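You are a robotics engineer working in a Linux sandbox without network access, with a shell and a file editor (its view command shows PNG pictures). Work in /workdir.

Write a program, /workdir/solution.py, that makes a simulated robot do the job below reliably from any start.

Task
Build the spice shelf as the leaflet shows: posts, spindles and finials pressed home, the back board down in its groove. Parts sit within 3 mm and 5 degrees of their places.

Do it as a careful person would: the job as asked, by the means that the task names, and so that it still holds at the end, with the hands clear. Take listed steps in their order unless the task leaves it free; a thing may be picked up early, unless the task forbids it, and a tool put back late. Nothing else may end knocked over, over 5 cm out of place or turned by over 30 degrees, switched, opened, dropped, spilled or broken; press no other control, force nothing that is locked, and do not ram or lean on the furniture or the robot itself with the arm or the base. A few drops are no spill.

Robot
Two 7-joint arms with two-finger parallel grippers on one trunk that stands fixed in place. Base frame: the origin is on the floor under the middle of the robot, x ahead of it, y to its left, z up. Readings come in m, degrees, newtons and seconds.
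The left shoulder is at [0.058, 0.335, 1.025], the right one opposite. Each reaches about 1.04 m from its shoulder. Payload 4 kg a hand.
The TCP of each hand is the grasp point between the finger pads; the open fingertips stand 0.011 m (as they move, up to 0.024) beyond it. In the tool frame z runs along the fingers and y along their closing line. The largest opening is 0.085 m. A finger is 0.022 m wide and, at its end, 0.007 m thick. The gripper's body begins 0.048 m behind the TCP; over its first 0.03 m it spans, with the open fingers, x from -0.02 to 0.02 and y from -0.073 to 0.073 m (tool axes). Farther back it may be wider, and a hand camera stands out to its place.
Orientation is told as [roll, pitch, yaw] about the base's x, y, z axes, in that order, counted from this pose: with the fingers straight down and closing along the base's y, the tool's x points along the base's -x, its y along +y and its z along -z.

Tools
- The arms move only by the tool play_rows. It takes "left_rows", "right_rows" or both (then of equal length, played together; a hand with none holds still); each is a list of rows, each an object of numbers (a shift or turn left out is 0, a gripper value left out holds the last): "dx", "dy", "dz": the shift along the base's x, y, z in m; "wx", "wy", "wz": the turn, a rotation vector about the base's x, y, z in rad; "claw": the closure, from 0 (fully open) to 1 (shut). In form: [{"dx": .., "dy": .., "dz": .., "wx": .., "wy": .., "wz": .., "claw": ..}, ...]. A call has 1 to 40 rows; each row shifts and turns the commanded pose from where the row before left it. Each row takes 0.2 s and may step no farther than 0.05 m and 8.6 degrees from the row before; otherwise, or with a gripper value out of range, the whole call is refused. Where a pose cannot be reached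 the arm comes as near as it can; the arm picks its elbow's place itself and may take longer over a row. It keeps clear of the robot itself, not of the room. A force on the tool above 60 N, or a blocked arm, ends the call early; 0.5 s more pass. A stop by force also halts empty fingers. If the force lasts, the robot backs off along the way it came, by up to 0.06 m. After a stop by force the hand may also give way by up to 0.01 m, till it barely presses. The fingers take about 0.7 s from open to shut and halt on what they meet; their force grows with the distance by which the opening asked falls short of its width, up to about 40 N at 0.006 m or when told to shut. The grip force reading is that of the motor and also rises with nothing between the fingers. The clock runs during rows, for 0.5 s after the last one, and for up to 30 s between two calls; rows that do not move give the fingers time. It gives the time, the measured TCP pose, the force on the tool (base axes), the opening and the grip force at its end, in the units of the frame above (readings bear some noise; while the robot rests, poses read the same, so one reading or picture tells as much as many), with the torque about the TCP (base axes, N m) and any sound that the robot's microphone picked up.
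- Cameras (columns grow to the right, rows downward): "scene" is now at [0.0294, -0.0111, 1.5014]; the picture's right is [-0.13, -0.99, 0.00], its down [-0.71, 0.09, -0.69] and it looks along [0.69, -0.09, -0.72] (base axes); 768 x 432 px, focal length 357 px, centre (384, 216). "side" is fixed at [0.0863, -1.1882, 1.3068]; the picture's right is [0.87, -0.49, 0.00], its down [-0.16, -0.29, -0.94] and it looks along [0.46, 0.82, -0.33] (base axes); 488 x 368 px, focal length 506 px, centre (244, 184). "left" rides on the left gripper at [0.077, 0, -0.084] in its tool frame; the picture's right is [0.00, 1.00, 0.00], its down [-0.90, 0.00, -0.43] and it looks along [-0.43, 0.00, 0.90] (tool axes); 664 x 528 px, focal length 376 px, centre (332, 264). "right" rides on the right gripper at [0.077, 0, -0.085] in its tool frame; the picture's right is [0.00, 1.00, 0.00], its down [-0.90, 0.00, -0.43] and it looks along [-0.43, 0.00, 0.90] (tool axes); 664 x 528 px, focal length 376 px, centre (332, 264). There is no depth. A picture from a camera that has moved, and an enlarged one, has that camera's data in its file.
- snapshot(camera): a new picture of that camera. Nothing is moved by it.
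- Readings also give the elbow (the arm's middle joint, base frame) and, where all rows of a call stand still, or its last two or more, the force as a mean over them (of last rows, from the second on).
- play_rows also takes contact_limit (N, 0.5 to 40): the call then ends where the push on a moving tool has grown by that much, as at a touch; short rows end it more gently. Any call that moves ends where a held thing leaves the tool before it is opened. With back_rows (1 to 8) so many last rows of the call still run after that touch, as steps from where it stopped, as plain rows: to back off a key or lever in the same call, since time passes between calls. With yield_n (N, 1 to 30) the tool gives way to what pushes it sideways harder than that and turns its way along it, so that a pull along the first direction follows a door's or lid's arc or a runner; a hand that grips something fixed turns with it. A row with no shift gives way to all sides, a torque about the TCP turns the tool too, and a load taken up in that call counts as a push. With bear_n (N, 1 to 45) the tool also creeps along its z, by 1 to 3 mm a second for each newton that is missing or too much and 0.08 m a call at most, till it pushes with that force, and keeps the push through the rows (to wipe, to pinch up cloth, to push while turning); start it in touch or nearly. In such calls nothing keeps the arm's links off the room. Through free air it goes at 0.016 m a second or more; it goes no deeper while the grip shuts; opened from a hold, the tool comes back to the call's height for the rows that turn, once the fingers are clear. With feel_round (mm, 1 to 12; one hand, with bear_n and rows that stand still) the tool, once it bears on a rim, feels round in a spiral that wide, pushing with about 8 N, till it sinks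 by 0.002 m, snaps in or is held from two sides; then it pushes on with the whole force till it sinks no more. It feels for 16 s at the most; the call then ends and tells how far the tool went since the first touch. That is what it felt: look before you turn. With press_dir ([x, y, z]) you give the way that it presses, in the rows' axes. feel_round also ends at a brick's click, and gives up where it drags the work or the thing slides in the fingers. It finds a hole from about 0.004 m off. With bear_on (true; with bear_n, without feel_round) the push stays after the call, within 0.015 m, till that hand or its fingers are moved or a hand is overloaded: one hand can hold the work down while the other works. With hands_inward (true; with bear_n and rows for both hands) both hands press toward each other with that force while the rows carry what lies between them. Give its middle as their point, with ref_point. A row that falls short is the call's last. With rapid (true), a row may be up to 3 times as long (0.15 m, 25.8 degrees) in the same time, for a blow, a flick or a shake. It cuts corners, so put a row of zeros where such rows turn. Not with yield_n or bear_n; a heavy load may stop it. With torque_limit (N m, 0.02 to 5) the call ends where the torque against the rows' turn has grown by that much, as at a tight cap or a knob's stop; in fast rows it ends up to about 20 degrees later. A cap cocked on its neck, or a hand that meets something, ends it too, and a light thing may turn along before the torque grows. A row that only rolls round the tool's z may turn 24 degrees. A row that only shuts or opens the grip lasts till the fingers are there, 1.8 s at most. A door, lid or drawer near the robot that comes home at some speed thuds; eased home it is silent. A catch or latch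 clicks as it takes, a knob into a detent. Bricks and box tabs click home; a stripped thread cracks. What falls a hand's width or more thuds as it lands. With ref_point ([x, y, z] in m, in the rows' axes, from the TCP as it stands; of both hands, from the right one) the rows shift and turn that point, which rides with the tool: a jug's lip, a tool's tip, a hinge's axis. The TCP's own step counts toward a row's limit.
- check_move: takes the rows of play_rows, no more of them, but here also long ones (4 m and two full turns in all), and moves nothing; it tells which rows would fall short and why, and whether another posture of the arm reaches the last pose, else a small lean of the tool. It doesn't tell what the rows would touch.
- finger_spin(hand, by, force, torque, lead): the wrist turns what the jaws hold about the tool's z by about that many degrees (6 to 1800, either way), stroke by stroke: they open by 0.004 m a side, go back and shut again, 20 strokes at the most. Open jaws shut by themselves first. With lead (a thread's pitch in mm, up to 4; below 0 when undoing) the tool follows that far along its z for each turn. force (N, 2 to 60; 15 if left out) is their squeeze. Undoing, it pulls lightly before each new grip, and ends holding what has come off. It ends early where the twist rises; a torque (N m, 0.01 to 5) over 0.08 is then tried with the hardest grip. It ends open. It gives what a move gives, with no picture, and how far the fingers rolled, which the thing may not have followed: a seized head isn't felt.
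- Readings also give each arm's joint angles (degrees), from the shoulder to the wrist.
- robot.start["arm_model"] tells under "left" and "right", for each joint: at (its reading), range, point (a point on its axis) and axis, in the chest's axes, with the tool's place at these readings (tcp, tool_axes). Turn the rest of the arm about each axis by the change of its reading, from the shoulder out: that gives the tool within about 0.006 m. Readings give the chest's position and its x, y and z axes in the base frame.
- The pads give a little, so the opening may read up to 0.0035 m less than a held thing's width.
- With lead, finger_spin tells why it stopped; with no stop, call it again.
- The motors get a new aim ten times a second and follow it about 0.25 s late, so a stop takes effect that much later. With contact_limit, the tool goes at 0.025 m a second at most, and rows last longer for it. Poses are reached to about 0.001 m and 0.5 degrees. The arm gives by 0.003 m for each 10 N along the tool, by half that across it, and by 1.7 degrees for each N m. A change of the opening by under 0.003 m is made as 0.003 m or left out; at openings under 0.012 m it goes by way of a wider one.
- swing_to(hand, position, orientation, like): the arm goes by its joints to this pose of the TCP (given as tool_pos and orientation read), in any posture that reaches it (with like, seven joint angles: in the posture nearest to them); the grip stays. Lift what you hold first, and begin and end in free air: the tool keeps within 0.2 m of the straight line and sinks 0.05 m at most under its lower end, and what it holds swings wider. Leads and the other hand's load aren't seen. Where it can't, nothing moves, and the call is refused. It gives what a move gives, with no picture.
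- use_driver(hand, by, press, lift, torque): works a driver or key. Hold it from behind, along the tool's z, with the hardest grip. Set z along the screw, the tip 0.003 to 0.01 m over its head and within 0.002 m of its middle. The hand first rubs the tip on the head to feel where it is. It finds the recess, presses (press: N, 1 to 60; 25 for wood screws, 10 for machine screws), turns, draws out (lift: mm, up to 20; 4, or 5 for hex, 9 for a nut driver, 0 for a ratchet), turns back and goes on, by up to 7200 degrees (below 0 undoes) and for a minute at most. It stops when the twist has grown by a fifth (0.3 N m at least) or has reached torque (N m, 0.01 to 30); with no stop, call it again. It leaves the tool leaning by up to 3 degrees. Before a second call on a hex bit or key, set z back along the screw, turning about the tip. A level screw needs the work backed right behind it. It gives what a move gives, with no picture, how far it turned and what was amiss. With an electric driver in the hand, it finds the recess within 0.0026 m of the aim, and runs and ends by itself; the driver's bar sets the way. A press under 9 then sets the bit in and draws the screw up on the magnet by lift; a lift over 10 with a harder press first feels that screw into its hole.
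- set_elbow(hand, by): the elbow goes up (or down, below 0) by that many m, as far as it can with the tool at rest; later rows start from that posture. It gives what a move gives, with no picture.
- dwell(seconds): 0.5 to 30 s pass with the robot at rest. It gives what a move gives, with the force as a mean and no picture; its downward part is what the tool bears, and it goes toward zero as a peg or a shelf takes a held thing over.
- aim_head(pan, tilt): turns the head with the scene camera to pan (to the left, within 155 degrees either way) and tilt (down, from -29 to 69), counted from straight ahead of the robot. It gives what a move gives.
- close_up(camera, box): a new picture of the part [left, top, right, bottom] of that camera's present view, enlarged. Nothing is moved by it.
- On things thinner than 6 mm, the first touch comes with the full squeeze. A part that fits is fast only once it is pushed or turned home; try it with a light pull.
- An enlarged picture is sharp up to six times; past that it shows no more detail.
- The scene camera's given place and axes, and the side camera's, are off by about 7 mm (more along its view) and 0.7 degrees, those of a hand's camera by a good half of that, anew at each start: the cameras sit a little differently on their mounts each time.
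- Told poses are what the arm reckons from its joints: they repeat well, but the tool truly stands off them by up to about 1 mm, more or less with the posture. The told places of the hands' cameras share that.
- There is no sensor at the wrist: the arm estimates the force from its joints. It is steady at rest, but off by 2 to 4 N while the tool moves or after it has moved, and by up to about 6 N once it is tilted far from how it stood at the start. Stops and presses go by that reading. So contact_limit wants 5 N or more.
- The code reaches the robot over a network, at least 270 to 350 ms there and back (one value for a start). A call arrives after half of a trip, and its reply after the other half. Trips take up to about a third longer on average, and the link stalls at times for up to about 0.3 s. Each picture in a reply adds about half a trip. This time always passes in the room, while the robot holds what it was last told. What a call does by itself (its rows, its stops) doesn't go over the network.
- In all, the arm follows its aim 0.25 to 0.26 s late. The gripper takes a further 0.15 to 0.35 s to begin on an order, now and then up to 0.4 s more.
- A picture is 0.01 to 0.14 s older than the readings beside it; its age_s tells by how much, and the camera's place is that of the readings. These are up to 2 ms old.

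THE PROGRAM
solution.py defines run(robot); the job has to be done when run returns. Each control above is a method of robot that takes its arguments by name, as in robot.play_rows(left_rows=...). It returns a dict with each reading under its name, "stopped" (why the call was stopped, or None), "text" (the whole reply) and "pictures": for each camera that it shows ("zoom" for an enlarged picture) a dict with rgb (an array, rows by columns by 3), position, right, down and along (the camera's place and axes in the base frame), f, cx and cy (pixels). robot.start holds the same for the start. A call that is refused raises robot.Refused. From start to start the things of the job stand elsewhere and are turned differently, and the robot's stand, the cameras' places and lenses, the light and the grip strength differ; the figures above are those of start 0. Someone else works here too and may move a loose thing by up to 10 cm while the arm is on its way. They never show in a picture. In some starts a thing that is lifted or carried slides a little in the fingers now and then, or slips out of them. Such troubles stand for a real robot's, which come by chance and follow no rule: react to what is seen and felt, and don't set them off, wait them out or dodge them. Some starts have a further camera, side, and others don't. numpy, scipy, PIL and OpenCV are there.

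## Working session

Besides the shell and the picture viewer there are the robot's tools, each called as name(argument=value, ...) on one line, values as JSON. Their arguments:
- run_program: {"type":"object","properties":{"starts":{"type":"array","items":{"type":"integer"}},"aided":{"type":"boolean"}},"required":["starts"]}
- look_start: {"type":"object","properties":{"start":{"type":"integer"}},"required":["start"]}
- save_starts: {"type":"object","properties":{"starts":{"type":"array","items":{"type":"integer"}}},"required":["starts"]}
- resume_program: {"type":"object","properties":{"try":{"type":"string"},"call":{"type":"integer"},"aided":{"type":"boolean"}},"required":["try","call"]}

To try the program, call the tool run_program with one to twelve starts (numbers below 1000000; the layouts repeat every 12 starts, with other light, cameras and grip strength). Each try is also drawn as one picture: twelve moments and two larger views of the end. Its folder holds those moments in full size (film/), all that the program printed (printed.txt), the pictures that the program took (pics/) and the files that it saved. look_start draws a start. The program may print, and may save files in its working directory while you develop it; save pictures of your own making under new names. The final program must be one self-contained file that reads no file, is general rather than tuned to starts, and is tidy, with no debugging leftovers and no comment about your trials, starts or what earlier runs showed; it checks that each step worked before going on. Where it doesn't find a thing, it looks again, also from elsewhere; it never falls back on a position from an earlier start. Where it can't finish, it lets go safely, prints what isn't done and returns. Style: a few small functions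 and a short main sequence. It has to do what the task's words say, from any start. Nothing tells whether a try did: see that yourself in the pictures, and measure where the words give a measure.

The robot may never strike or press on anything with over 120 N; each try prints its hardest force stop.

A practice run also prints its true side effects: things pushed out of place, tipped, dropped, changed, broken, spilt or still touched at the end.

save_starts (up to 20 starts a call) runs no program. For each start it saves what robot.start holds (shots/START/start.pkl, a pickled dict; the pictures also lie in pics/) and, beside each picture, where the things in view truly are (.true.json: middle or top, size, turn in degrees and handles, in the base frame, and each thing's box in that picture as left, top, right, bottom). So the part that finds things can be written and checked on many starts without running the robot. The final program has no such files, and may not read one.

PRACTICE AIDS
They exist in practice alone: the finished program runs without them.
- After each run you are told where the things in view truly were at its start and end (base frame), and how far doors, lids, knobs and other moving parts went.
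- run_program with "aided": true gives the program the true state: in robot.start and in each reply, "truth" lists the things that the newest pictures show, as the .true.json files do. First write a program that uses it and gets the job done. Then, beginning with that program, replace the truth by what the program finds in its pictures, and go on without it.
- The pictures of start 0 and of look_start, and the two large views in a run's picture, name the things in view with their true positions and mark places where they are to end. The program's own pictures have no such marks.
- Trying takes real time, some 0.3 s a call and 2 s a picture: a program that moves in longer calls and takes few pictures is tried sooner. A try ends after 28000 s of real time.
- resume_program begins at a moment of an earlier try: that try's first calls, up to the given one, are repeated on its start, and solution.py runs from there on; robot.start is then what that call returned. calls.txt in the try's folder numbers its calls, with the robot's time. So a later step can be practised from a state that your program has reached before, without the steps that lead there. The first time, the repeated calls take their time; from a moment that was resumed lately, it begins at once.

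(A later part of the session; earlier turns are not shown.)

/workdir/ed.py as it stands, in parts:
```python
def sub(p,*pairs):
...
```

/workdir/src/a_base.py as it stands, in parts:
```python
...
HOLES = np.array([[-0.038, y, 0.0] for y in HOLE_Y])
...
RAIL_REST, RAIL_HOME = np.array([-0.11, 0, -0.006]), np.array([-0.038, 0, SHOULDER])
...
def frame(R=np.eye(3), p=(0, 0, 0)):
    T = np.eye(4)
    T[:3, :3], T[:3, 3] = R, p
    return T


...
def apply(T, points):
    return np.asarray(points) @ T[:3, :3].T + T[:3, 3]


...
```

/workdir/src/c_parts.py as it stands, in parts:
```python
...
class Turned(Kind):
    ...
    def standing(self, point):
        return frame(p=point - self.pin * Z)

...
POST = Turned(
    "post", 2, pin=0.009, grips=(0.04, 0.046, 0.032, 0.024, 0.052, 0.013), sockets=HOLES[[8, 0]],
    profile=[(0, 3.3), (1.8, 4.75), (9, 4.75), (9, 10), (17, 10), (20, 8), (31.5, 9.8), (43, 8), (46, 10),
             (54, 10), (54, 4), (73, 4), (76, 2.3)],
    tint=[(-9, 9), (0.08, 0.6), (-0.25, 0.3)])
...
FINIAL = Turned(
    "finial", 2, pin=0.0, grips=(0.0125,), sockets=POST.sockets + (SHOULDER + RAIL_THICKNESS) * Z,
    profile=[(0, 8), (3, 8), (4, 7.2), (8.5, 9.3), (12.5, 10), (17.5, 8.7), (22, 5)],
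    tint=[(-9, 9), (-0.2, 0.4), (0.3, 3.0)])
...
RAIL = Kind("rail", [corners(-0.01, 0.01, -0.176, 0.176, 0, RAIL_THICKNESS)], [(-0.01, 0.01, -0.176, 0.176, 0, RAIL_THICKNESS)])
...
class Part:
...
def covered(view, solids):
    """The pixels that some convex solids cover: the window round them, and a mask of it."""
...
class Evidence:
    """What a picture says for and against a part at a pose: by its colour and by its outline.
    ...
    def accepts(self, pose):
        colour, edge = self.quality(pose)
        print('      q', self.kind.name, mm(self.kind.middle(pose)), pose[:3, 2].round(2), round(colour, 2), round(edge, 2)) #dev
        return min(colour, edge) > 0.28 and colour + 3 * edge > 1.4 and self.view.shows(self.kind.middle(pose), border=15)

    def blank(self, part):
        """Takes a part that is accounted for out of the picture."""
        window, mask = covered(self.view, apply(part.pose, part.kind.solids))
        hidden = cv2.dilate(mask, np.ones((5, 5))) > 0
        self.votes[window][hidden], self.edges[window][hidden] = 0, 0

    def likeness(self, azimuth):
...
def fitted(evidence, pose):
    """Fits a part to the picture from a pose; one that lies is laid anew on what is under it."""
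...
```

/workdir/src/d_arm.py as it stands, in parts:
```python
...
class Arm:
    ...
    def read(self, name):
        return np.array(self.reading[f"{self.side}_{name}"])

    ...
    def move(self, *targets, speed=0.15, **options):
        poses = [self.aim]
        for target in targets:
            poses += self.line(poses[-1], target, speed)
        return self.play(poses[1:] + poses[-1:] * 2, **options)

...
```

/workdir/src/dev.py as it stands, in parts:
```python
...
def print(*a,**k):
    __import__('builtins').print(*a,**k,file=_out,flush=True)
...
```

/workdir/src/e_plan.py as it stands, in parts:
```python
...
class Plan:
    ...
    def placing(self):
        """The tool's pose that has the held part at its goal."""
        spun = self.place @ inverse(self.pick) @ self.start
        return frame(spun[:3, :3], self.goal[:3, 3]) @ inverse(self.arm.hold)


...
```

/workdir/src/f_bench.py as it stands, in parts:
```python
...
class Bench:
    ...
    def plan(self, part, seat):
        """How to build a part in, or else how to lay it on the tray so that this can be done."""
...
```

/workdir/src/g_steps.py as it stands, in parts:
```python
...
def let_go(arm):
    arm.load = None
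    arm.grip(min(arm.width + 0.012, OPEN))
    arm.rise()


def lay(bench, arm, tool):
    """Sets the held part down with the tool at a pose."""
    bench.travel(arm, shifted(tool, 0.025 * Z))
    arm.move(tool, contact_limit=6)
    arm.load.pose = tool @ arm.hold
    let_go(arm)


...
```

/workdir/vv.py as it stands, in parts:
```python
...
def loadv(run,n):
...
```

```bash
cd /workdir && cat src/g_steps.py src/h_main.py src/dev.py inject.py
```

```text
# ---------------------------------------------------------------- taking and leaving

def close_in(bench, plan):
    """Brings the hand over a part and sees just where that is, from above if need be; False if it is gone."""
    part = plan.part
    view = bench.approach(plan)
    if part.built:
        bench.register(view)
    if bench.locate(part, view):
        return True
    view = bench.look_down(part.middle, 0.24)
    if view and bench.locate(part, view):
        return bool(bench.approach(plan))
    bench.forget(part, part.middle)
    return False


def take(plan):
    """Grips a part where it has last been seen; False if it has moved off or isn't in the fingers."""
    arm, part = plan.arm, plan.part
    shift, upright = part.middle - part.kind.middle(plan.start), isinstance(part.kind, Turned) and part.pose[2, 2] > 0.9
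    tool = shifted(plan.pick, shift) if upright else part.pose @ inverse(plan.start) @ plan.pick
    print('  shift', mm(shift), np.degrees(rotvec(tool[:3, :3] @ plan.pick[:3, :3].T)).round(1)) #dev
    if np.linalg.norm(shift) > 0.005 or part.pose[:3, 2] @ plan.start[:3, 2] < 0.98:
        return False
    arm.move(arm.within_reach(shifted(tool, 0.03 * Z)), speed=0.1)
    if arm.move(tool, contact_limit=10):
        arm.grip(0)
        if abs(arm.width - plan.holds.width) < 0.003:
            planned, seen = inverse(plan.pick) @ plan.start, inverse(arm.pose) @ part.pose
            arm.load, arm.picked = part, arm.pose
            arm.hold = shifted(planned, (part.kind.middle(seen) - part.kind.middle(planned)) * (1, 0, 1))
            print('  took', round(arm.width * 1e3, 1), mm(arm.hold[:3, 3])) #dev
            return True
    arm.grip(plan.holds.opening)
    arm.rise()
    return False


def let_go(arm):
    arm.load = None
    arm.grip(min(arm.width + 0.012, OPEN))
    arm.rise()


def lay(bench, arm, tool):
    """Sets the held part down with the tool at a pose."""
    bench.travel(arm, shifted(tool, 0.025 * Z))
    arm.move(tool, contact_limit=6)
    arm.load.pose = tool @ arm.hold
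    let_go(arm)


def put_back(bench, arm):
    lay(bench, arm, arm.picked)


def drag(bench, plan):
    """Draws a part along under the fingers' ends; sideways it rolls, and so goes half as far as they do."""
    arm, axis, shift = plan.arm, plan.start[:3, 2], (plan.goal - plan.start)[:3, 3]
    arm.move(shifted(plan.pick, 0.012 * Z), speed=0.07)
    arm.probe(-0.018 * Z, 5)
    pressing = shifted(arm.aim, -0.003 * Z)
    arm.move(pressing, arm.within_reach(shifted(pressing, (2 * shift - axis * (axis @ shift)) * (1, 1, 0))), speed=0.02)
    arm.rise()
    bench.forget(plan.part, plan.goal[:3, 3])


def leave_built(plan):
    plan.part.built, plan.part.pose = True, plan.goal
    let_go(plan.arm)


# ---------------------------------------------------------------- posts, spindles and finials

def overlook(bench, plan):
    """A pose over a part's place, as far back as it takes for the camera to see that past the fingers."""
    tool = plan.placing()
    for back in np.arange(0.015, 0.09, 0.005):
        pose = shifted(tool, 0.025 * Z - back * unit(tool[:3, 0] * (1, 1, 0)))
        seen = apply(inverse(pose @ CAMERA), plan.goal[:3, 3] + plan.part.kind.pin * Z)
        if seen[1] < -0.1 * seen[2]:
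            break
    while room(plan.arm.within_reach(pose)[None], plan.arm.balls, bench.others(plan.part)) < 0.012:
        pose = shifted(pose, 0.005 * Z)
    return pose


def enter(bench, plan, radius):
    """Brings the held part into its hole or onto its pin, feeling round if need be; True if it is there."""
    arm = plan.arm
    arm.look() #dev
    bench.travel(arm, overlook(bench, plan))
    bench.register(arm.look())
    note(arm) #dev
    tool, arm.heard = plan.placing(), ""
    bench.travel(arm, shifted(tool, 0.017 * Z))
    arm.move(shifted(tool, -0.008 * Z), contact_limit=7)
    print('  touch', mm(arm.pose[:3, 3] - tool[:3, 3])) #dev
    return arm.snapped or arm.pose[2, 3] < tool[2, 3] + 0.004 or arm.feel(10, radius)


def tamp(bench, part):
    """Presses a part home from above with the shut fingers, if it is seen in its place; True if it is home."""
    seat, plan = part.pose, bench.direct(part, top_holds(part.kind), part.pose)
    if plan is None:
        raise Unfinished(f"a {part.kind.name} can't be pressed home")
    if not close_in(bench, plan):
        return False
    arm, top, part.built = plan.arm, plan.pick[2, 3], False
    if np.linalg.norm((part.pose - seat)[:3, 3]) < 0.005:
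        arm.heard = ""
        arm.move(shifted(plan.pick, 0.012 * Z), speed=0.07)
        arm.move(shifted(plan.pick, -0.006 * Z), contact_limit=7)
        print('  tamp', mm(arm.pose[:3, 3] - plan.pick[:3, 3])) #dev
        part.pose, part.built = seat, arm.push(35, top - 0.003) or abs(arm.pose[2, 3] - top) < 0.002
        print('  tamped', mm(arm.pose[:3, 3] - plan.pick[:3, 3]), arm.snapped) #dev
        arm.rise()
    return part.built


def press(bench, plan):
    """Presses the held part home, and from above if it slides in the fingers; True if it is home."""
    inside = any(enter(bench, plan, radius) for radius in (4, 8))
    snapped = plan.arm.push(30 if inside else 20, plan.placing()[2, 3] - 0.0025)
    print('  pressed', mm((plan.arm.pose - plan.placing())[:3, 3]), snapped) #dev
    if not (inside or snapped):
        put_back(bench, plan.arm)
        return False
    leave_built(plan)
    return snapped or tamp(bench, plan.part)


def choose(bench, kind, seat):
    """The plan for the nearest loose part of a kind that can be gripped, the front row first."""
    bench.search(kind)
    parts = sorted(bench.loose(kind), key=lambda part: abs(part.middle[1] - seat[1, 3]) + part.middle[0] / 2)
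    for part in parts:
        if plan := bench.plan(part, seat) or bench.plan_drag(part):
            return plan
    raise Unfinished(f"no {kind.name} can be {'gripped' if parts else 'found'}")


def fit_turned(bench, kind, point):
    """Finds a post, spindle or finial and presses it home at a point."""
    seat = kind.standing(point)
    for _ in range(15):
        plan = choose(bench, kind, seat)
        try:
            if not close_in(bench, plan):
                continue
            if plan.holds.width == 0:
                drag(bench, plan)
            elif not take(plan):
                continue
            elif plan.goal is not seat:
                lay(bench, plan.arm, plan.placing())
            elif press(bench, plan):
                return
        except Dropped:
            bench.forget(plan.part, plan.arm.pose[:3, 3])
            let_go(plan.arm)
    raise Unfinished(f"a {kind.name} won't go in")


# ---------------------------------------------------------------- the rail

def locate_rail(view, pose, slack):
    holes, pixels = find_holes(view, apply(pose, RAIL_HOLES), RAIL_RADII, 0.012)
    print('  rail holes', len(holes)) #dev
    return fit_holes(view, holes, pixels, slack) @ pose if len(holes) > 1 else pose


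def fit_rail(bench):
    rail = bench.rail
    for _ in range(4):
        plan = bench.direct(rail, RAIL_HOLDS, frame(p=RAIL_HOME))
        arm = plan.arm
        bench.use(arm)
        view = bench.look_down(np.array([-0.02, 0, 0.03]), 0.25)
        bench.follow(Evidence(view, SPINDLE_ROW).refine(np.eye(4)), view)
        rail.pose = locate_rail(bench.approach(plan), rail.pose, [0.01, 0.01, 0.0007, 0, 0, 0.03])
        if not take(plan):
            continue
        bench.travel(arm, shifted(plan.placing(), 0.035 * Z))
        seen = locate_rail(arm.look(), arm.held, [0.001, 0.005, 0.003, 0.02, 0, 0.002])
        note(arm) #dev
        print('  in hand', mm((seen - arm.held)[:3, 3]), np.degrees(rotvec(seen[:3, :3])).round(2)) #dev
        tool, arm.heard = plan.placing(), ""
        arm.move(shifted(tool, 0.027 * Z), speed=0.05)
        arm.move(shifted(tool, -0.01 * Z), contact_limit=7)
        print('  touch', mm(arm.pose[:3, 3] - tool[:3, 3])) #dev
        if arm.pose[2, 3] > tool[2, 3] + 0.004:
            arm.feel(10, 3)
        arm.push(15, tool[2, 3] - 0.003)
        print('  pressed', mm(arm.pose[:3, 3] - tool[:3, 3]), arm.snapped) #dev
        if arm.pose[2, 3] < tool[2, 3] + 0.002:
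            return leave_built(plan)
        put_back(bench, arm)
    raise Unfinished("the rail won't go on")


# ---------------------------------------------------------------- the back board

FREE_LEAN = np.radians(4.25)


def take_board(bench):
    """Lifts the back board out of its slot. Where it stands at the end of the arms' reach, it is
    leaned toward the robot as little as will do."""
    board = bench.board
    view = bench.look_down(np.array([0.03, 0, 0.03]))
    bench.register(view)
    evidence = Evidence(view, BOARD)
    standing = evidence.refine(board.pose)
    print('  board', mm(standing[:3, 3]), np.degrees(rotvec(standing[:3, :3])).round(2)) #dev
    if not evidence.accepts(standing):
        raise Unfinished("the back board can't be found")

    for lean in np.radians([0, 3] + list(np.arange(5, 11, 0.25))):
        free = pivoted(standing, -min(lean, FREE_LEAN) * Y, standing[:3, 3] + 0.01 * Z)
        board.pose = pivoted(free, -max(lean - FREE_LEAN, 0) * Y, apply(free, 0.075 * Z))
        if plan := bench.direct(board, BOARD_HOLDS, frame(p=BOARD_HOME)):
            break
    else:
        raise Unfinished("the back board is out of reach")
    print('  lean', np.degrees(lean)) #dev
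    bench.approach(plan)
    if take(plan):
        if plan.arm.pull(0.026 * free[:3, 2], 12):
            return plan
        let_go(plan.arm)
    board.pose = standing
    return None


def slot_board(bench, arm):
    """Feels the held board into the groove, one corner first; True if it went down all the way."""
    flat = frame(p=(0.02, 0, 0)) @ inverse(arm.hold)
    bench.travel(arm, shifted(flat, 0.015 * Z))
    arm.probe(-0.03 * Z, 10)
    print('  flat', mm(arm.pose[:3, 3] - flat[:3, 3])) #dev
    arm.hold = inverse(arm.pose) @ shifted(arm.held, -Z * arm.held[2, 3])
    corner = np.array([0.0335, 0.165, 0])

    def tipped(shift, lean, pitch):
        pose = pivoted(frame(p=BOARD_HOME * (1, 1, 0)), np.radians([-pitch, -lean, 0]), corner)
        return shifted(pose, shift) @ inverse(arm.hold)

    arm.move(shifted(arm.pose, 0.012 * Z), tipped((0.003, -0.012, 0.008), 6, 2.5), speed=0.05)
    arm.look() #dev
    note(arm) #dev
    arm.move(tipped((0.003, -0.012, -0.003), 6, 2.5), tipped((-0.004, -0.012, -0.0035), 6, 2.5),
             tipped((-0.002, -0.012, -0.004), 6, 2.5), speed=0.01, loaded=True)
    arm.probe(0.027 * Y, 7)
    dy = (arm.aim - tipped((0, 0, 0), 6, 2.5))[1, 3]
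    print('  wall', mm(dy)) #dev
    arm.look() #dev
    arm.move(*(tipped((-0.002, dy + 0.001, -0.004), 6, pitch) for pitch in np.linspace(2.5, 0, 8)),
             *(tipped((0, dy, -0.004), lean, 0) for lean in (4, 2, 0)), speed=0.01, loaded=True)
    arm.probe(-0.02 * Z, 12)
    print('  depth', mm(arm.held[:3, 3]), np.degrees(rotvec(arm.held[:3, :3])).round(2)) #dev
    arm.look() #dev
    return arm.held[2, 3] < 0.002 - GROOVE_DEPTH and abs(arm.held[1, 3]) < 0.005


def fit_board(bench):
    plan = take_board(bench) or take_board(bench)
    if not (plan and any(slot_board(bench, plan.arm) for _ in range(3))):
        raise Unfinished("the back board won't go into its groove")
    leave_built(plan)


# ---------------------------------------------------------------- the job

STEPS = ([("the corner posts", fit_turned, POST, hole) for hole in POST.sockets]
         + [("the spindles", fit_turned, SPINDLE, hole) for hole in HOLES[1:8]]
         + [("the rail", fit_rail)]
         + [("the finials", fit_turned, FINIAL, pin) for pin in FINIAL.sockets]
         + [("the back board", fit_board)])


def clear_hands(bench):
    """Sets down whatever is still held, and takes the hands away."""
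    arm = bench.busy
    if arm and arm.load is bench.board:
        arm.probe(-0.15 * Z, 6)
        let_go(arm)
    elif arm and arm.load:
        put_back(bench, arm)
    bench.use(None)


def run(robot):
    bench, steps = None, list(STEPS)
    try:
        bench = Bench(robot)
        bench.prepare()
        while steps:
            _, step, *arguments = steps[0]
            step(bench, *arguments)
            steps.pop(0)
        print("The shelf is built.")
    except (Unfinished, Dropped, robot.Refused) as trouble:
        print(f"Stopped: {trouble}. Not done: {', '.join(dict.fromkeys(step[0] for step in steps))}.")
    if bench:
        with contextlib.suppress(Unfinished, Dropped, robot.Refused):
            clear_hands(bench)


import sys, os, pickle, time
np.set_printoptions(precision=4,suppress=True,linewidth=170)
_run='runs' in os.getcwd()
_out=open('log.txt','w') if _run else sys.stdout
def print(*a,**k):
    __import__('builtins').print(*a,**k,file=_out,flush=True)
def mm(v): return np.round(np.array(v)*1000,1)
def show(a,tag=''):
    r=a.reading
    extra=[l for l in r['text'].split('\n') if not l.startswith(('left_','right_','chest','head','clock','left joints','right joints'))]
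    print(tag,a.side[0],'t',r['clock'],'p',mm(a.pose[:3,3]),'off',mm(a.pose[:3,3]-a.aim[:3,3]),np.degrees(rotvec(a.pose[:3,:3]@a.aim[:3,:3].T)).round(1),'F',a.force.round(1),'w',round(a.width*1000,1),'q',a.read('joint angles').round().astype(int),*extra)
_n=[0]
def record(a,v,reply):
    _n[0]+=1
    d=dict(v.__dict__);d['rgb']=d['rgb'].astype(np.uint8)
    T=a.truth=reply.get('truth') or []
    os.makedirs('v',exist_ok=True);pickle.dump((d,a.side,a.kit,a.mount,a.pose,a.width,T),open('v/%03d.pkl'%_n[0],'wb'))
    near=[t for t in T if any(k in t['name'] for k in('post','finial','spindle','rail','back')) and np.linalg.norm(np.array(t['centre'])-a.base_pose[:3,3])<.07]
    print('    view',_n[0],*['| %s %s tilt %s'%(t['name'].split()[-1],mm(apply(inverse(a.kit),t['centre'])).round().astype(int),t['tilt']) for t in near])
def desc(T):
    z=T[:3,2];x=T[:3,0];return 'p%s tilt %.0f az %.0f cam az %.0f z %.1f'%(mm(T[:3,3]).round().astype(int),np.degrees(np.arccos(np.clip(-z[2],-1,1))),np.degrees(np.arctan2(z[1],z[0])),np.degrees(np.arctan2(x[1],x[0])),x[2])
def showplan(p):
    k=p.part.kind
    print('PLAN',k.name,p.arm.side,'direct' if p.goal[2,2]>.9 else 'DRAG' if p.holds.width==0 else 'relay','w%.0f'%(p.holds.width*1e3),'cost %.1f'%p.cost,'part',mm(p.part.middle).round(),p.part.pose[:3,2].round(2),'\n   pick',desc(p.pick),'| place',desc(p.place),'| hold',mm((inverse(p.pick)@p.part.pose)[:3,3]))
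def note(a):
    pickle.dump(dict(hold=a.hold,kind=a.load.kind.name),open('v/%03d.note'%_n[0],'wb'))
    k=a.load.kind;c=apply(a.kit@a.held,Z*np.ptp(k.solids[...,2])/2)
    t=min((t for t in a.truth if k.name in t['name']),key=lambda t:np.linalg.norm(c-t['centre']),default=None)
    if t: print('  inhand',_n[0],mm((t['centre']-c)@a.base_pose[:3,:3]).round().astype(int),'tilt',t['tilt'])
def truth_of(a,p,found=None):
    k=p.kind;c=apply(p.pose,Z*k.length/2)
    T=[t for t in getattr(a,'truth',[]) if k.name in t['name']]
    if not T: return
    t=min(T,key=lambda t:np.linalg.norm(apply(inverse(a.kit),t['centre'])-c));e=c-apply(inverse(a.kit),t['centre'])
    dt=np.degrees(np.arccos(np.clip(p.pose[2,2],-1,1)))-t['tilt']
    if found is False or abs(e).max()>.0025 or abs(dt)>8: print('  SEEN',_n[0],k.name,found,mm(c).round(),'err',mm(e).round(),round(dt))

# practice only: lets go of carried parts at random, to exercise the recovery
_rng=np.random.default_rng(None)
_P=[0.5]
_travel=Bench.travel
def _drop(self,arm,target):
    poses=way(arm,target,self.others(arm.load))
    k=int(_rng.integers(max(1,len(poses)//3),len(poses)+1))
    path=[arm.base_aim]+[arm.kit@T for T in poses[:k]][:38]
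    rows=[dict(zip(("dx","dy","dz","wx","wy","wz"),np.r_[b[:3,3]-a[:3,3],rotvec(b[:3,:3]@a[:3,:3].T)].tolist())) for a,b in zip(path,path[1:])]
    rows[max(0,len(rows)-3)]['claw']=float(max(0,1-(arm.width+.012)/OPEN))
    kind=arm.load.kind.name
    arm.reading=arm.robot.play_rows(**{arm.side+'_rows':rows+[{},{}]});arm.base_aim=arm.base_pose
    print('INJECT',kind,mm(arm.held[:3,3]).round())
    arm.grip(0)
def _travel2(self,arm,target):
    if arm.load and isinstance(arm.load.kind,Turned) and np.linalg.norm((target-arm.pose)[:3,3])>.07 and _rng.random()<_P[0]:
        _drop(self,arm,target)
    _travel(self,arm,target)
Bench.travel=_travel2
_P[0]=.33
_N=[0]
_drop0=_drop
def _drop(self,arm,target):
    if _N[0]<5:
        _N[0]+=1;_drop0(self,arm,target)
STEPS=STEPS[:-1]
```

```bash
cd /workdir && cat ed.py lg.sh vv.py tdet.py tcov.py; ls runs | tail -20
```

```text
def sub(p,*pairs):
    p='/workdir/src/'+p;s=open(p).read()
    for a,b in zip(pairs[::2],pairs[1::2]):
        if isinstance(a,tuple):
            i=s.index(a[0]);j=s.index(a[1],i) if a[1] else len(s);s=s[:i]+b+s[j:]
        else:
            assert a in s,(p,a);s=s.replace(a,b)
    open(p,'w').write(s)
#!/bin/bash
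# compact log; $2 = first line, $3 = last
grep -v -e '^      ' -e '^    grip' -e '^    view' -e swing -e '^kit' -e FOUND -e inhand -e '^   pick' $1/log.txt | awk '(!/adjust/) && (!/^    play/ || (/stopped|reach|DROP|pop|thud|crack/ && !/as much as was asked/))' | python3 -c "
import sys,re
out=[]
for l in sys.stdin:
    l=re.sub(r'; the commanded pose.*|\((right|left) hand\)| q \[[^]]*\]| off \[[^]]*\] \[[^]]*\]|the (left|right) tool went since the first touch:|stopped in row \d+ :','',l.strip())
    l=re.sub(r'(\d)\.(?=[ \]])',r'\1',l);l=re.sub(r'\[ +','[',re.sub(r' +',' ',l)).replace(' ]',']')
    n=[abs(float(x)) for x in re.findall(r'-?\d+\.?\d*',l)]
    if l.startswith('shift') and max(n)<2.5 or l.startswith('follow') and max(n)<1.5 or l.startswith('holes') and n[0]>0 or l.startswith('took') or l.startswith('touch') and max(n)<3: continue
    if l.startswith('pressed') and 'True' in l: l='SNAP'
    l=re.sub(r'^PLAN (\w)\w*( board)? (\w)\w* (\w+) w\d+ cost (\S+) part',r'\n\1\3 \4 \5',l).replace(' [0 0 1]','').replace('direct ','').replace('it sank and bears again, or is held from two sides','sank')
    l=re.sub(r'play DROPPED . (t \S+ p \[[^]]*\]).*?(left the tool)?$',r'DROP \1 \2',l)
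    out.append(l[:200])
L=';'.join(out).replace(';\n','\n').split('\n')
a=sys.argv[1:];print('\n'.join(L[int(a[0]) if a else 0:int(a[1]) if len(a)>1 else None]))
" $2 $3
exec(open('/workdir/tl.py').read())
def loadv(run,n):
    d,side,kit,mount,pose,w,T=pickle.load(open(f'/workdir/runs/{run}/v/{n:03d}.pkl','rb'))
    v=mkview(d);v.side,v.kit,v.mount,v.tool,v.w,v.T=side,kit,mount,pose,w,T
    if v.tray_tint is not None and len(v.tray_tint)==2:
        if (run,side) not in _L:
            for m in range(1,200):
                d,s,k,mo,*_=pickle.load(open(f'/workdir/runs/{run}/v/{m:03d}.pkl','rb'))
                if s==side: break
            u=mkview(d);u.pose=inverse(kit)@u.told@mount;P=grid((-.095,-.15),(-.07,.15),TRAY,.003)
            _L[run,side]=np.median(u.sample(u.project(P),tints(u.rgb))[u.shows(P)],0)[0]
        v.tray_tint=np.r_[_L[run,side],v.tray_tint]
    return v
_L={}
if __name__=='__main__':
    cols,scale=int(sys.argv[1]),float(sys.argv[2]);ims=[]
    for a in sys.argv[3:]:
        run,ns=a.split(':')
        for n in ns.split(','):
            v=loadv(run,int(n));im=cv2.resize(v.rgb.astype(np.uint8),(int(664*scale),int(528*scale)),interpolation=cv2.INTER_AREA)
            cv2.putText(im,f'{run[-7:]}:{n}',(4,14),0,.45,(255,255,0),1);ims.append(im)
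    tile(ims,cols,'/workdir/pics/vv.png')
exec(open('/workdir/vv.py').read().split("if __name__")[0])
import io,contextlib
def run1(a):
    global _out
    run,n=a;v=loadv(run,n);im=v.rgb.copy();lines=[];_out=io.StringIO()
    for kind,col in((POST,(0,255,255)),(SPINDLE,(255,0,0)),(FINIAL,(0,0,255))):
        ev=Evidence(v,kind);found=[p.pose for p in detect(ev)];ev=Evidence(v,kind)
        T=[t for t in v.T if kind.name in t['name']];C=[apply(inverse(v.kit),t['centre']) for t in T];used=set()
        for P in found:
            draw(v,kind,P,im,col);c=apply(P,Z*kind.length/2);q=ev.quality(P).round(2)
            d=[np.linalg.norm(c-x) for x in C]
            if d and min(d)<.02:
                k=int(np.argmin(d));used.add(k);e=mm(c-C[k]);dt=round(np.degrees(np.arccos(np.clip(P[2,2],-1,1)))-T[k]['tilt'])
                if abs(e).max()>2.5 or abs(dt)>6: lines.append(f'{kind.name[0]} off {mm(c).round()} e{e} dt{dt} q{q}')
                else: lines.append('.')
            else: lines.append(f'{kind.name[0]} FALSE {mm(c).round()} q{q}')
        for k,c in enumerate(C):
            if k not in used and v.shows(c,20) and c[2]>-.05:
                uv=v.project(c).astype(int)
                if not v.hidden[uv[1],uv[0]]: lines.append(f'{kind.name[0]} MISS {mm(c).round()} tilt{T[k]["tilt"]}')
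    cv2.putText(im,f'{run[-7:]}:{n}',(4,14),0,.45,(255,255,0),1)
    if os.environ.get("V"): lines.append("\n"+"".join(l+"\n" for l in _out.getvalue().split("\n") if os.environ["V"] in l))
    return im,lines
if __name__=='__main__':
    from multiprocessing import Pool
    jobs=[(a.split(':')[0],int(n)) for a in sys.argv[1:] for n in a.split(':')[1].split(',')]
    t0=time.time()
    with Pool(2) as p: R=p.map(run1,jobs)
    for j,(im,l) in zip(jobs,R): __import__('builtins').print(j[0][-7:],j[1],l.count('.'),'ok;',' | '.join(x for x in l if x!='.'))
    __import__('builtins').print((time.time()-t0)*2/len(jobs),'s per view')
    tile([r[0] for r in R[:6]],3,'/workdir/pics/t.png')
exec(open('/workdir/tl.py').read())
P_=__import__('builtins').print
def stage(i,kind,rng):
    b=fakebench(i)
    steps=[(POST,HOLES[k]) for k in (8,0)]+[(SPINDLE,h) for h in HOLES[1:8]]+[(FINIAL,HOLES[k]+.057*Z) for k in (8,0)]
    n=rng.choice([k for k,s in enumerate(steps) if s[0] is kind])
    for k,h in steps[:n]:
        p=min(b.loose(k),key=lambda p:abs(p.middle[1]));p.built=True;p.pose=k.standing(h)
    if kind is FINIAL: b.rail.pose=frame(p=RAIL_HOME);b.rail.built=True
    return b,min(b.loose(kind),key=lambda p:abs(p.middle[1])),kind.standing(steps[n][1])
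def free(b,part,T):
    k=part.kind;r=k.radii-.0003
    return room(T[None],np.c_[np.zeros((len(r),2)),k.stations+k.centre,r],b.others(part))[0]>-.0005
def stray(b,part,rng):
    k=part.kind;ylim={POST:(-.38,.22),SPINDLE:(-.17,.38),FINIAL:(-.35,.22)}[k]
    while True:
        az=rng.uniform(0,360);p=np.array([rng.normal(-.045,.045),rng.uniform(*ylim),0])
        T=k.lying(p,az)
        if abs(T[2,2])>.5 or not free(b,part,T): continue
        if rng.random()<.6 and abs(T[2,2])<.01:
            d=np.cross(Z,heading(az))*rng.choice([-1,1])
            for _ in range(rng.integers(5,60)):
                for w in (0,2,-2):
                    U=k.lying(p+.001*d,az+w)
                    if k.middle(U)[2]<k.middle(T)[2]+.0005 and abs(U[2,2])<.01 and free(b,part,U): T=U;p=p+.001*d;az+=w;break
                else: break
        return T
def one(a):
    seed,kn=a;rng=np.random.default_rng(seed);i=[0,1,6,8,5,7,2,3][seed%8];kind=KINDS[kn]
    b,part,seat=stage(i,kind,rng);part.pose=stray(b,part,rng)
    b.parts=[p for p in b.parts];t0=time.time()
    r=TEST(b,part,seat)
    return seed,i,r,mm(part.middle).round().astype(int),round(np.degrees(np.arctan2(part.pose[1,2],part.pose[0,2])))%180,round(part.pose[2,2],1),time.time()-t0
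def TEST(b,part,seat):
    if b.direct([part],side_holds(part.kind),seat): return 'direct'
    goals=b.staging(part,seat)
    if not goals: return 'nostage'
    for name,h in (('side',side_holds),('end',end_holds)):
        if cheapest(Plan(arm,part,h(part.kind),goals,b.others(part)) for arm in b.arms): return name
    return 'none'
if __name__=='__main__':
    if len(sys.argv)>3: exec(open(sys.argv[3]).read())
    from multiprocessing import Pool
    import collections
    with Pool(2) as p: R=p.map(one,[(s,sys.argv[1]) for s in range(int(sys.argv[2]))])
    P_(sys.argv[1],dict(collections.Counter(r[2] for r in R)),'time',np.mean([r[-1] for r in R]).round(1),np.max([r[-1] for r in R]).round(1))
    P_('; '.join('%d L%d %s az%d%s'%(r[0],r[1],r[3],r[4],' s%.1f'%r[5] if r[5] else '') for r in R if r[2] in('none','nostage')))
013_start18
013_start30
013_start42
013_start6
014_start15
014_start16
014_start22
014_start23
014_start25
014_start32
014_start41
014_start9
015_start0
015_start11
015_start3
015_start7
016_start123
016_start126
016_start127
016_start131
```

```bash
cd /workdir && grep -n "view 6[2-6]\b" runs/016_start127/log.txt | head; ./lg.sh runs/016_start127 | awk '/view 62/,/view 67/' | cut -c1-200 | head -70
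```

```text
708:    view 62
711:    view 63
717:    view 64
722:    view 65
729:    view 66
```

```bash
cd /workdir && sed -n 700,745p runs/016_start127/log.txt | cut -c1-220; python3 vv.py 3 0.9 016_start127:62,63,64,65,66,67
```

```text
    grip l t 636.8 p [-34.3 161.1 124.7] off [-0.1 -0.1 -0.2] [0. 0. 0.] F [ 1.7 -1.  -2.6] w 0.0 q [-25  30  10  96  -6  54   2]
    play l t 638.5 p [-38.3 161.9 152.8] off [-0.3 -0.1 -0.2] [-0.1 -0.1  0. ] F [ 3.3  2.  -0.9] w 0.0 q [-24  28  10  94  -6  58   2]
    view 61
  holes 1
  follow [ 0.1 -0.8] 0.0
      q finial [-37.9 162.5  67.8] [0. 0. 1.] 0.14 0.19
    play l t 642.3 p [-60.1 184.9 198.4] off [ 0.8  0.4 -0.2] [0.1 0.1 0.2] F [1.8 2.4 0.1] w 0.0 q [-50  12  -5 115 -27  38  63]
    grip l t 644.1 p [-60.1 184.9 198.3] off [ 0.   0.  -0.1] [-0.   0.   0.1] F [1.8 2.4 0.1] w 85.2 q [-50  12  -5 115 -27  38  63]
    view 62
      q finial [-36.3 162.4  67.8] [0. 0. 1.] -0.0 0.0
    play l t 646.4 p [-61.3 184.1 190.9] off [-0.7 -0.   0.1] [ 0.1  0.1 -0.2] F [2.4 0.8 0.3] w 85.2 q [-50  12  -5 116 -28  37  65]
    view 63
  holes 3
  follow [-0.1  0.2] 0.0
      peak finial [456.5 238.5] 1.04
      q finial [-97.7  76.8  -8. ] [-1.  0.  0.] -0.03 0.38
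    play l t 649.9 p [-37.8 314.2 172.8] off [ 0.4 -0.2 -0. ] [-0.1 -0.3  0.1] F [2.8 0.1 0.6] w 85.2 q [-61  15   1 116 -32  34  69]
    view 64
  holes 0
  holes 1
  follow [ 0.1 -0.3] 0.0
    play l t 653.3 p [ 68.5 203.4 172.9] off [-0.1 -0.7  0.1] [-0.3  0.  -0.2] F [2.3 1.9 0.1] w 85.2 q [-27  25  17 101 -17  30  15]
    view 65
  holes 0
  holes 0
      q finial [-38.  161.8  67.8] [0. 0. 1.] 0.26 0.22
      peak finial [429.5 501.5] 1.27
      q finial [-92.3 149.1  -8. ] [-0.58 -0.81  0.  ] 0.41 0.23
    play l t 659.0 p [-189.9  131.2  173.3] off [-0.5 -0.5  0.5] [ 0.2 -0.   0.1] F [2.5 0.3 0.5] w 85.2 q [-54  10 -12 123 -30  50 108]
    view 66
  holes 1
  follow [-0.6  0.1] 0.0
      q finial [-36.  162.9  67.8] [0. 0. 1.] 0.4 0.28
      peak finial [ 52.5 380.5] 1.68
      q finial [ 11.7 180.9   9.2] [-0.49 -0.67  0.55] 0.65 0.34
  SEEN 66 finial None [ 12. 181.   9.] err [ 49.  18. -61.] 56
PLAN finial left relay w20 cost 8.7 part [ 12. 181.   9.] [-0.49 -0.67  0.55] 
   pick p[ 14 185  28] tilt 4 az -126 cam az 54 z -0.1 | place p[ 95 214  10] tilt 30 az -37 cam az -37 z 0.5 | hold [ 5.8  0.  24.2]
    grip l t 662.5 p [-189.3  131.   173.3] off [0. 0. 0.] [0. 0. 0.] F [2.5 0.3 0.6] w 30.8 q [-54  10 -12 123 -30  50 108]
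    play l t 668.3 p [ 14.6 185.8  76.6] off [ 0.1  1.1 -1.1] [-0.1 -0.  -0.3] F [0.2 0.1 0.2] w 30.8 q [-20  42  30  88 -27  59 -40]
    view 67 | finial [-37 163  70] tilt 0
      q finial [ 11.  180.2   9.2] [-0.42 -0.72  0.55] -0.72 -0.02
  SEEN 67 finial False [ 12. 181.   9.] err [ 49.  18. -61.] 56
    play l t 673.4 p [-11.5 201.9 139.7] off [ 1.  -0.  -0.3] [-0.3 -0.2  0.2] F [ 0.1  1.4 -0.8] w 30.8 q [-55  22  -9 114 -29  28  66]
    grip l t 675.4 p [-11.6 201.8 139.6] off [-0.1 -0.1 -0.1] [0. 0. 0.] F [ 0.1  1.4 -0.8] w 85.2 q [-55  22  -9 114 -29  28  66]
    view 68
```

View /workdir/pics/vv.png

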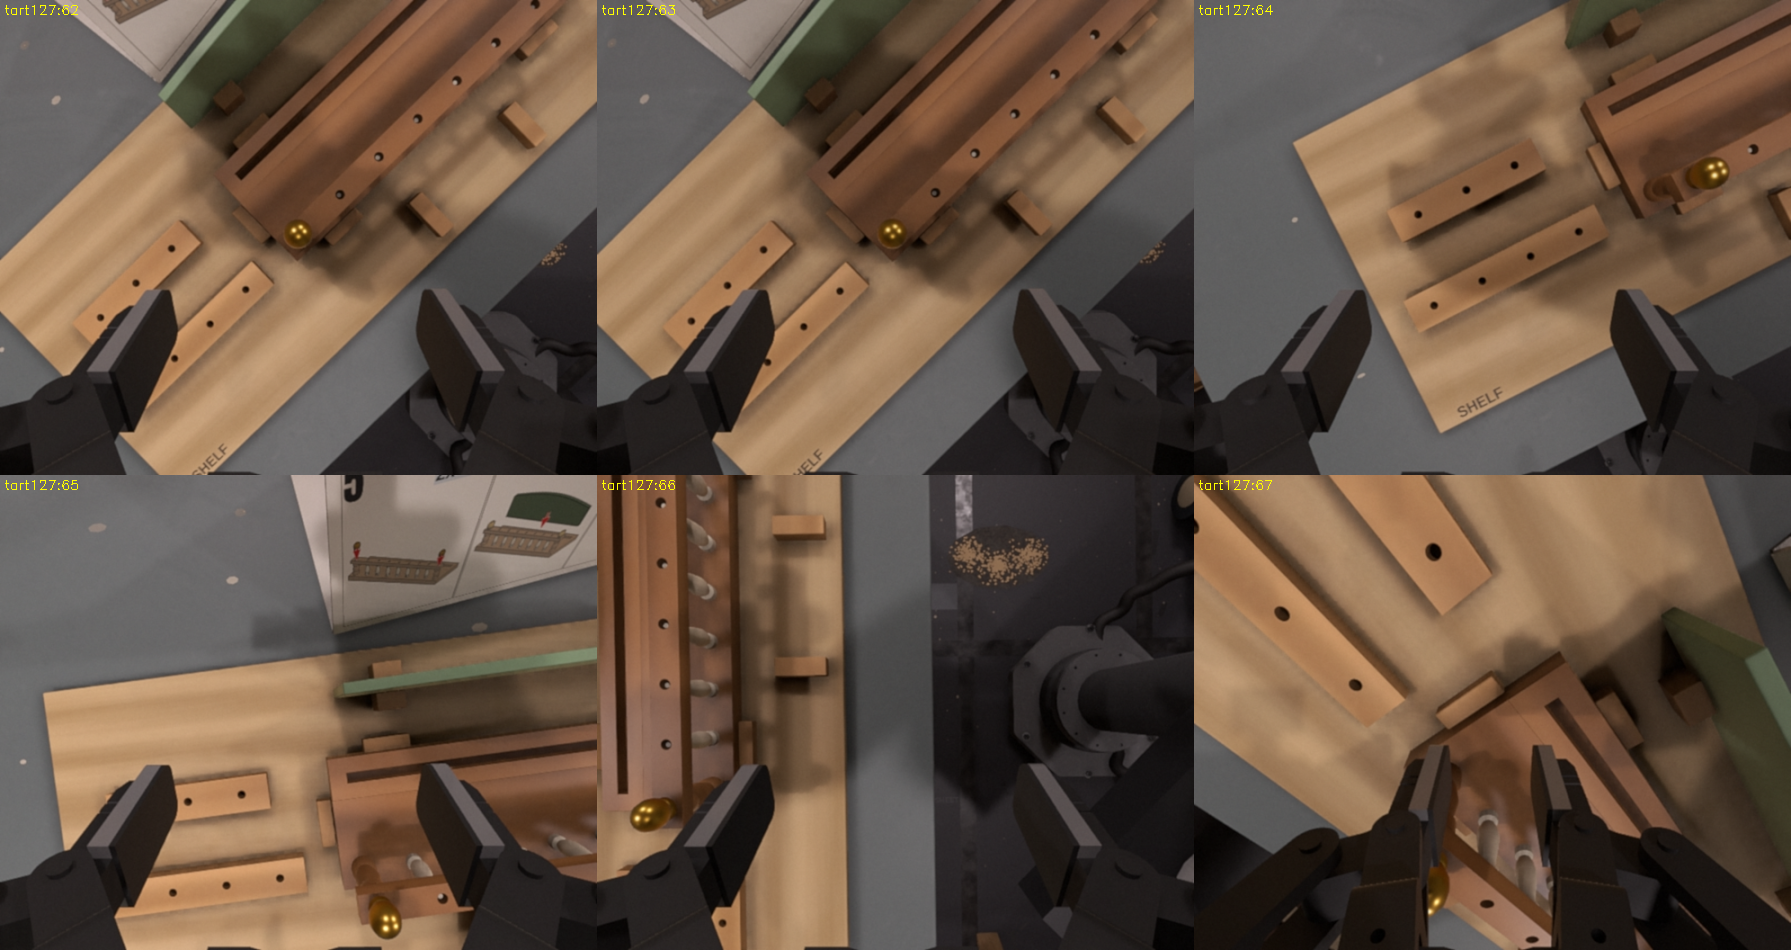

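```bash
cd /workdir && cp -r src src_v4 && python3 - <<'E'
from ed import sub
sub('c_parts.py',
'''        """Takes a part that is accounted for out of the picture."""
        window, mask = covered(self.view, apply(part.pose, part.kind.solids))
        hidden = cv2.dilate(mask, np.ones((5, 5))) > 0
        self.votes[window][hidden], self.edges[window][hidden] = 0, 0
''',
'''        """Takes a part that is accounted for out of the picture; one of another kind may hide what is sought."""
        window, mask = covered(self.view, apply(part.pose, part.kind.solids))
        hidden = cv2.dilate(mask, np.ones((5, 5))) > 0
        if part.kind is self.kind:
            self.votes[window][hidden], self.edges[window][hidden] = 0, 0
        self.votes[window][hidden] = self.votes[window][hidden].clip(0)
''')
sub('g_steps.py',
'''    arm.move(tool, contact_limit=6)
    arm.load.pose = tool @ arm.hold
    let_go(arm)
''','''    arm.move(tool, contact_limit=6)
    let_go(arm)
''',
'''                lay(bench, plan.arm, plan.placing())
''','''                lay(bench, plan.arm, plan.placing())
                plan.part.pose = plan.goal
''')
E
./build.sh; cat tl.py; cat > /tmp/q.py <<'E'
exec(open('/workdir/vv.py').read().split("if __name__")[0])
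for n in (61,62,63,64,65,66):
    v=loadv('016_start127',n);ev=Evidence(v,FINIAL)
    for p in [Part(RAIL,frame(p=RAIL_HOME)),Part(POST,POST.standing(HOLES[8]))]: ev.blank(p)
    print(n);ev.accepts(fitted(ev,FINIAL.standing(FINIAL.sockets[0])))
    ev.accepts(fitted(ev,FINIAL.standing(FINIAL.sockets[1])))
E
python3 /tmp/q.py; grep -n -B3 -A3 -E "left the tool|DROP" runs/014_start15/log.txt runs/010_start1/log.txt | cut -c1-260 | head -60
```

```text
import pickle,glob,sys
src=''.join(open(f).read() for f in sorted(glob.glob('/workdir/src/[a-z]_*.py')))+open('/workdir/src/dev.py').read()
exec(src)
from PIL import Image
def mkview(d):
    v=View.__new__(View);v.__dict__.update(d);v.rgb=v.rgb.astype(np.float32);return v
def load9(i):
    side,kit,mount,views,T=pickle.load(open(f'/workdir/runs/009_start{i}/views.pkl','rb'))
    out=[]
    for tag,d in views:
        v=mkview(d);v.pose=inverse(kit)@v.told@(np.eye(4) if tag=='scene' else mount);out.append(v)
    return side,kit,mount,out,T
def tile(ims,cols,fn):
    h=max(i.shape[0] for i in ims);w=max(i.shape[1] for i in ims);rows=-(-len(ims)//cols)
    W=np.zeros((h*rows,w*cols,3),np.uint8)
    for k,i in enumerate(ims):
        i=np.clip(i,0,255).astype(np.uint8)
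        if i.ndim==2:i=np.dstack([i]*3)
        W[k//cols*h:k//cols*h+i.shape[0],k%cols*w:k%cols*w+i.shape[1]]=i
    Image.fromarray(W).save(fn)
def prep(v,mount,w=.085,tint=None):
    v.hidden=hand_mask(v,v.pose@inverse(CAMERA@mount),w);v.tray_tint=tint;v.scores=[]
def traytint(v):
    P=np.concatenate([grid((-.095,-.15),(-.07,.15),TRAY,.003),grid((-.143,-.15),(-.128,.15),TRAY,.003)])
    return np.median(v.sample(v.project(P),tints(v.rgb))[v.shows(P)],0)[1:]
def draw(v,kind,T,im,col):
    w,m=covered(v,apply(T,kind.solids));m=(m>.5).astype(np.uint8);e=(cv2.dilate(m,np.ones((3,3),np.uint8))>m);im[w][e]=col
KINDS={'post':POST,'finial':FINIAL,'spindle':SPINDLE,'rail':RAIL,'back board':BOARD}
class Fake:
    def __init__(s,i): s.start=pickle.load(open(f'/workdir/shots/{i}/start.pkl','rb'))
def fakebench(i):
    side,kit,mount,views,T=pickle.load(open(f'/workdir/runs/009_start{i}/views.pkl','rb'))
    b=Bench.__new__(Bench);rb=Fake(i);b.arms=[Arm(rb,s,kit) for s in('left','right')];b.busy=b.arms[side=='right']
    b.rail,b.board=Part(RAIL, frame(p=RAIL_REST)), Part(BOARD, frame(p=BOARD_REST))
    b.parts=[b.rail,b.board]+[Part(SPINDLE,SPINDLE.standing(p)) for p in SPINDLE_RESTS]
    b.parts+=[Part(KINDS[n],P) for n,P in pickle.load(open(f'/workdir/lay/lay{i}.pkl','rb'))]
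    return b
61
      q finial [-37.8 161.7  67.8] [0. 0. 1.] 0.94 0.57
      q finial [ -38.  -162.    67.8] [0. 0. 1.] 0.0 0.0
62
      q finial [-37.4 162.1  67.8] [0. 0. 1.] 0.96 0.5
      q finial [ -38.  -162.    67.8] [0. 0. 1.] 0.0 0.0
63
      q finial [-37.3 162.3  67.8] [0. 0. 1.] 0.97 0.49
      q finial [ -38.  -162.    67.8] [0. 0. 1.] 0.0 0.0
64
      q finial [-37.2 160.8  67.8] [0. 0. 1.] 0.97 0.53
      q finial [ -38.  -162.    67.8] [0. 0. 1.] 0.0 0.0
65
      q finial [-38.1 161.8  67.8] [0. 0. 1.] 0.94 0.54
      q finial [ -38.  -162.    67.8] [0. 0. 1.] 0.0 0.0
66
      q finial [-36.6 163.   67.8] [0. 0. 1.] 0.93 0.56
      q finial [ -38.  -162.    67.8] [0. 0. 1.] 0.0 0.0
runs/014_start15/log.txt-184-    grip r t 240.8 p [-45.6 275.3  25.7] off [0.1 0.  0.1] [0. 0. 0.] F [-1.4  0.7  1.8] w 12.5 q [ 30  77 -55  41  70  52 -30]
runs/014_start15/log.txt-185-  took 12.5 [-16.    0.   37.7]
runs/014_start15/log.txt-186-    view 21 | spindle [-42 324  16] tilt 0 | spindle [-42 278  17] tilt 0
runs/014_start15/log.txt:187:    play DROPPED r t 245.9 p [-89.5 -60.9 105.3] off [ -43.8 -336.2   79.7] [  0.3  -0.2 -59.8] F [-2.6  0.6  0.7] w 0.0 q [  11   48  -41   89   71   58 -103] stopped in row 18 (right hand): the held thing left the tool; the comma
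runs/014_start15/log.txt-188-PLAN spindle left direct w14 cost 1.4 part [ 35. 255.  16.] [0. 0. 1.] 
runs/014_start15/log.txt-189-   pick p[ 31 254  26] tilt 20 az 20 cam az 20 z 0.3 | place p[-41 -77  32] tilt 20 az -40 cam az -40 z 0.3 | hold [-10.3   0.   39.9]
runs/014_start15/log.txt-190-    play r t 250.1 p [-276.9 -306.6  280. ] off [-0.3 -0.1 -0. ] [ 0.2 -0.2 -0.1] F [0.1 0.2 0. ] w 0.0 q [-54  29 -81  93  28  82 -30]
--
runs/010_start1/log.txt-29-    play r t 47.1 p [ 112.6 -370.7   42.3] off [-0.5 -0.3 -0.2] [ 0.1  0.  -0.1] F [-0.9  0.7  0.8] w 30.9 q [  4  74 -12  30  44  72  75]
runs/010_start1/log.txt-30-    play r t 49.5 p [ 113.1 -370.5   12.6] off [-0.  -0.1  0.1] [ 0.1 -0.1 -0.1] F [-0.9  1.7  1.9] w 30.9 q [  4  76 -12  31  44  70  73]
runs/010_start1/log.txt-31-    grip r t 51.1 p [ 113.7 -370.5   13.1] off [0.6 0.  0.5] [-0.   0.   0.3] F [-0.7  0.8  2. ] w 19.2 q [  4  76 -12  31  44  70  74]
runs/010_start1/log.txt:32:    play r t 52.9 p [  94.  -316.1   63.9] off [ 162.  -452.9    4.1] [-80.4  21.3  30.4] F [-2.3 -0.   2.2] w 0.0 q [  3  64 -16  46  44  63  62] stopped in row 5 (right hand): the held thing left the tool; the commanded pose is now
runs/010_start1/log.txt-33-    view 6
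runs/010_start1/log.txt-34-    view 7
runs/010_start1/log.txt-35-  holes []
```

```bash
cd /workdir && ./lg.sh runs/014_start15 | cut -c1-330 | head -30; cat runs/014_start15/printed.txt | head -20; ls runs/014_start15
```

```text
pr relay 6.5 [54 -229 -8] [1 -0.03 0]
pr 3.1 [-80 -300 -8] [-0.01 1 0];shift [15.5 -0.7 0] [0 0 0.5]
pr 3.2 [-64 -301 -8] [-0.02 1 0];SNAP
pr relay 6.7 [70 -362 -8] [0.78 0.62 0];shift [3 -0.8 0] [-0 -0 0.1]
pr 3.2 [-70 -370 -8] [0.11 0.99 -0];SNAP
sr 1.2 [-40 232 16];SNAP
sr 1.3 [-40 278 16];DROP t 245.9 p [-89.5 -60.9 105.3] left the tool
sl 1.4 [35 255 16];touch [-0.1 0.2 4.5];feel l t 289.3 p [-41.7 -78.8 31.6] F [0 -0.4 7.7] w 12.5 [-0.0019, 0.0002, -0.0003];holes 0;touch [-5 5.6 8.4];feel l t 312.1 p [-48.8 -67.4 32.4] F [0.4 -1.1 1.8] w 12.5 [-0.0037, 0.0049, -0.0088] stopped in row 10 : sank;pressed [-9.3 11.1 -5.5] False
sr 0.6 [-38 -80 22];tamp [0.1 -0.1 -6.3];tamped [0 0.1 -6.3] False
sl 1.4 [35 301 16];shift [-6.1 9.1 0] [0 0 0]
sl 0.9 [-40 324 16];shift [-6.7 9.3 0] [0 0 0]
sl 0.9 [29 310 16];follow [-7.7 10.2] -0.06;touch [-0 1.1 19.7];feel l t 385.8 p [-42.1 -75.5 40.1] F [1.9 -0.2 3.9] w 12.5 [-0.0023, 0.0023, -0.0085] stopped in row 10 : sank;pressed [-1.8 2.8 -2.6] False
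sr 0.6 [-38 -80 22];tamp [1.1 0.2 9];tamped [8.2 6.9 -30.7] False
sl 1.4 [35 347 16];shift [6.7 -7.8 0] [0 0 0]
sl 0.9 [42 339 16];follow [8.8 -8.1] 0.21;touch [-2.2 2.7 21.4];feel l t 489.0 p [-43.1 -74.9 46.7] F [0.3 1.5 9.1] w 12.5 [-0.0015, 0.0018, -0.0054];touch [1 -0.9 16.2];feel l t 500.5 p [-44.4 -74.6 37.6] F [0.1 -2.1 2.4] w 12.5 [-0.0042, 0.0037, -0.0097] stopped in row 10 : sank;pressed [-5.5 4.8 -5] False
sr 0.6 [-38 -80 22];tamp [-0.3 -0.4 -6.6];tamped [-0.2 -0.3 -6.3] False
sl 1.4 [-47 333 16]
sl 0.9 [-40 369 16];touch [0.3 -0.5 6.8];feel l t 590.0 p [-41.5 -75.9 32.7] F [-2.3 -0.5 9.2] w 12.8 [-0.0006, 0.0021, -0.0003];touch [-0.2 -0.1 6.8];feel l t 600.0 p [-40.7 -78 32.6] F [0.1 -1.3 2.3] w 12.8 [0.0002, 0.0, -0.0057] stopped in row 9 : sank;SNAP;Stopped: no spindle can be gripped. Not done: the spindles, the rail,
calls.txt
film
film.png
log.txt
pics
printed.txt
solution.py
v
```

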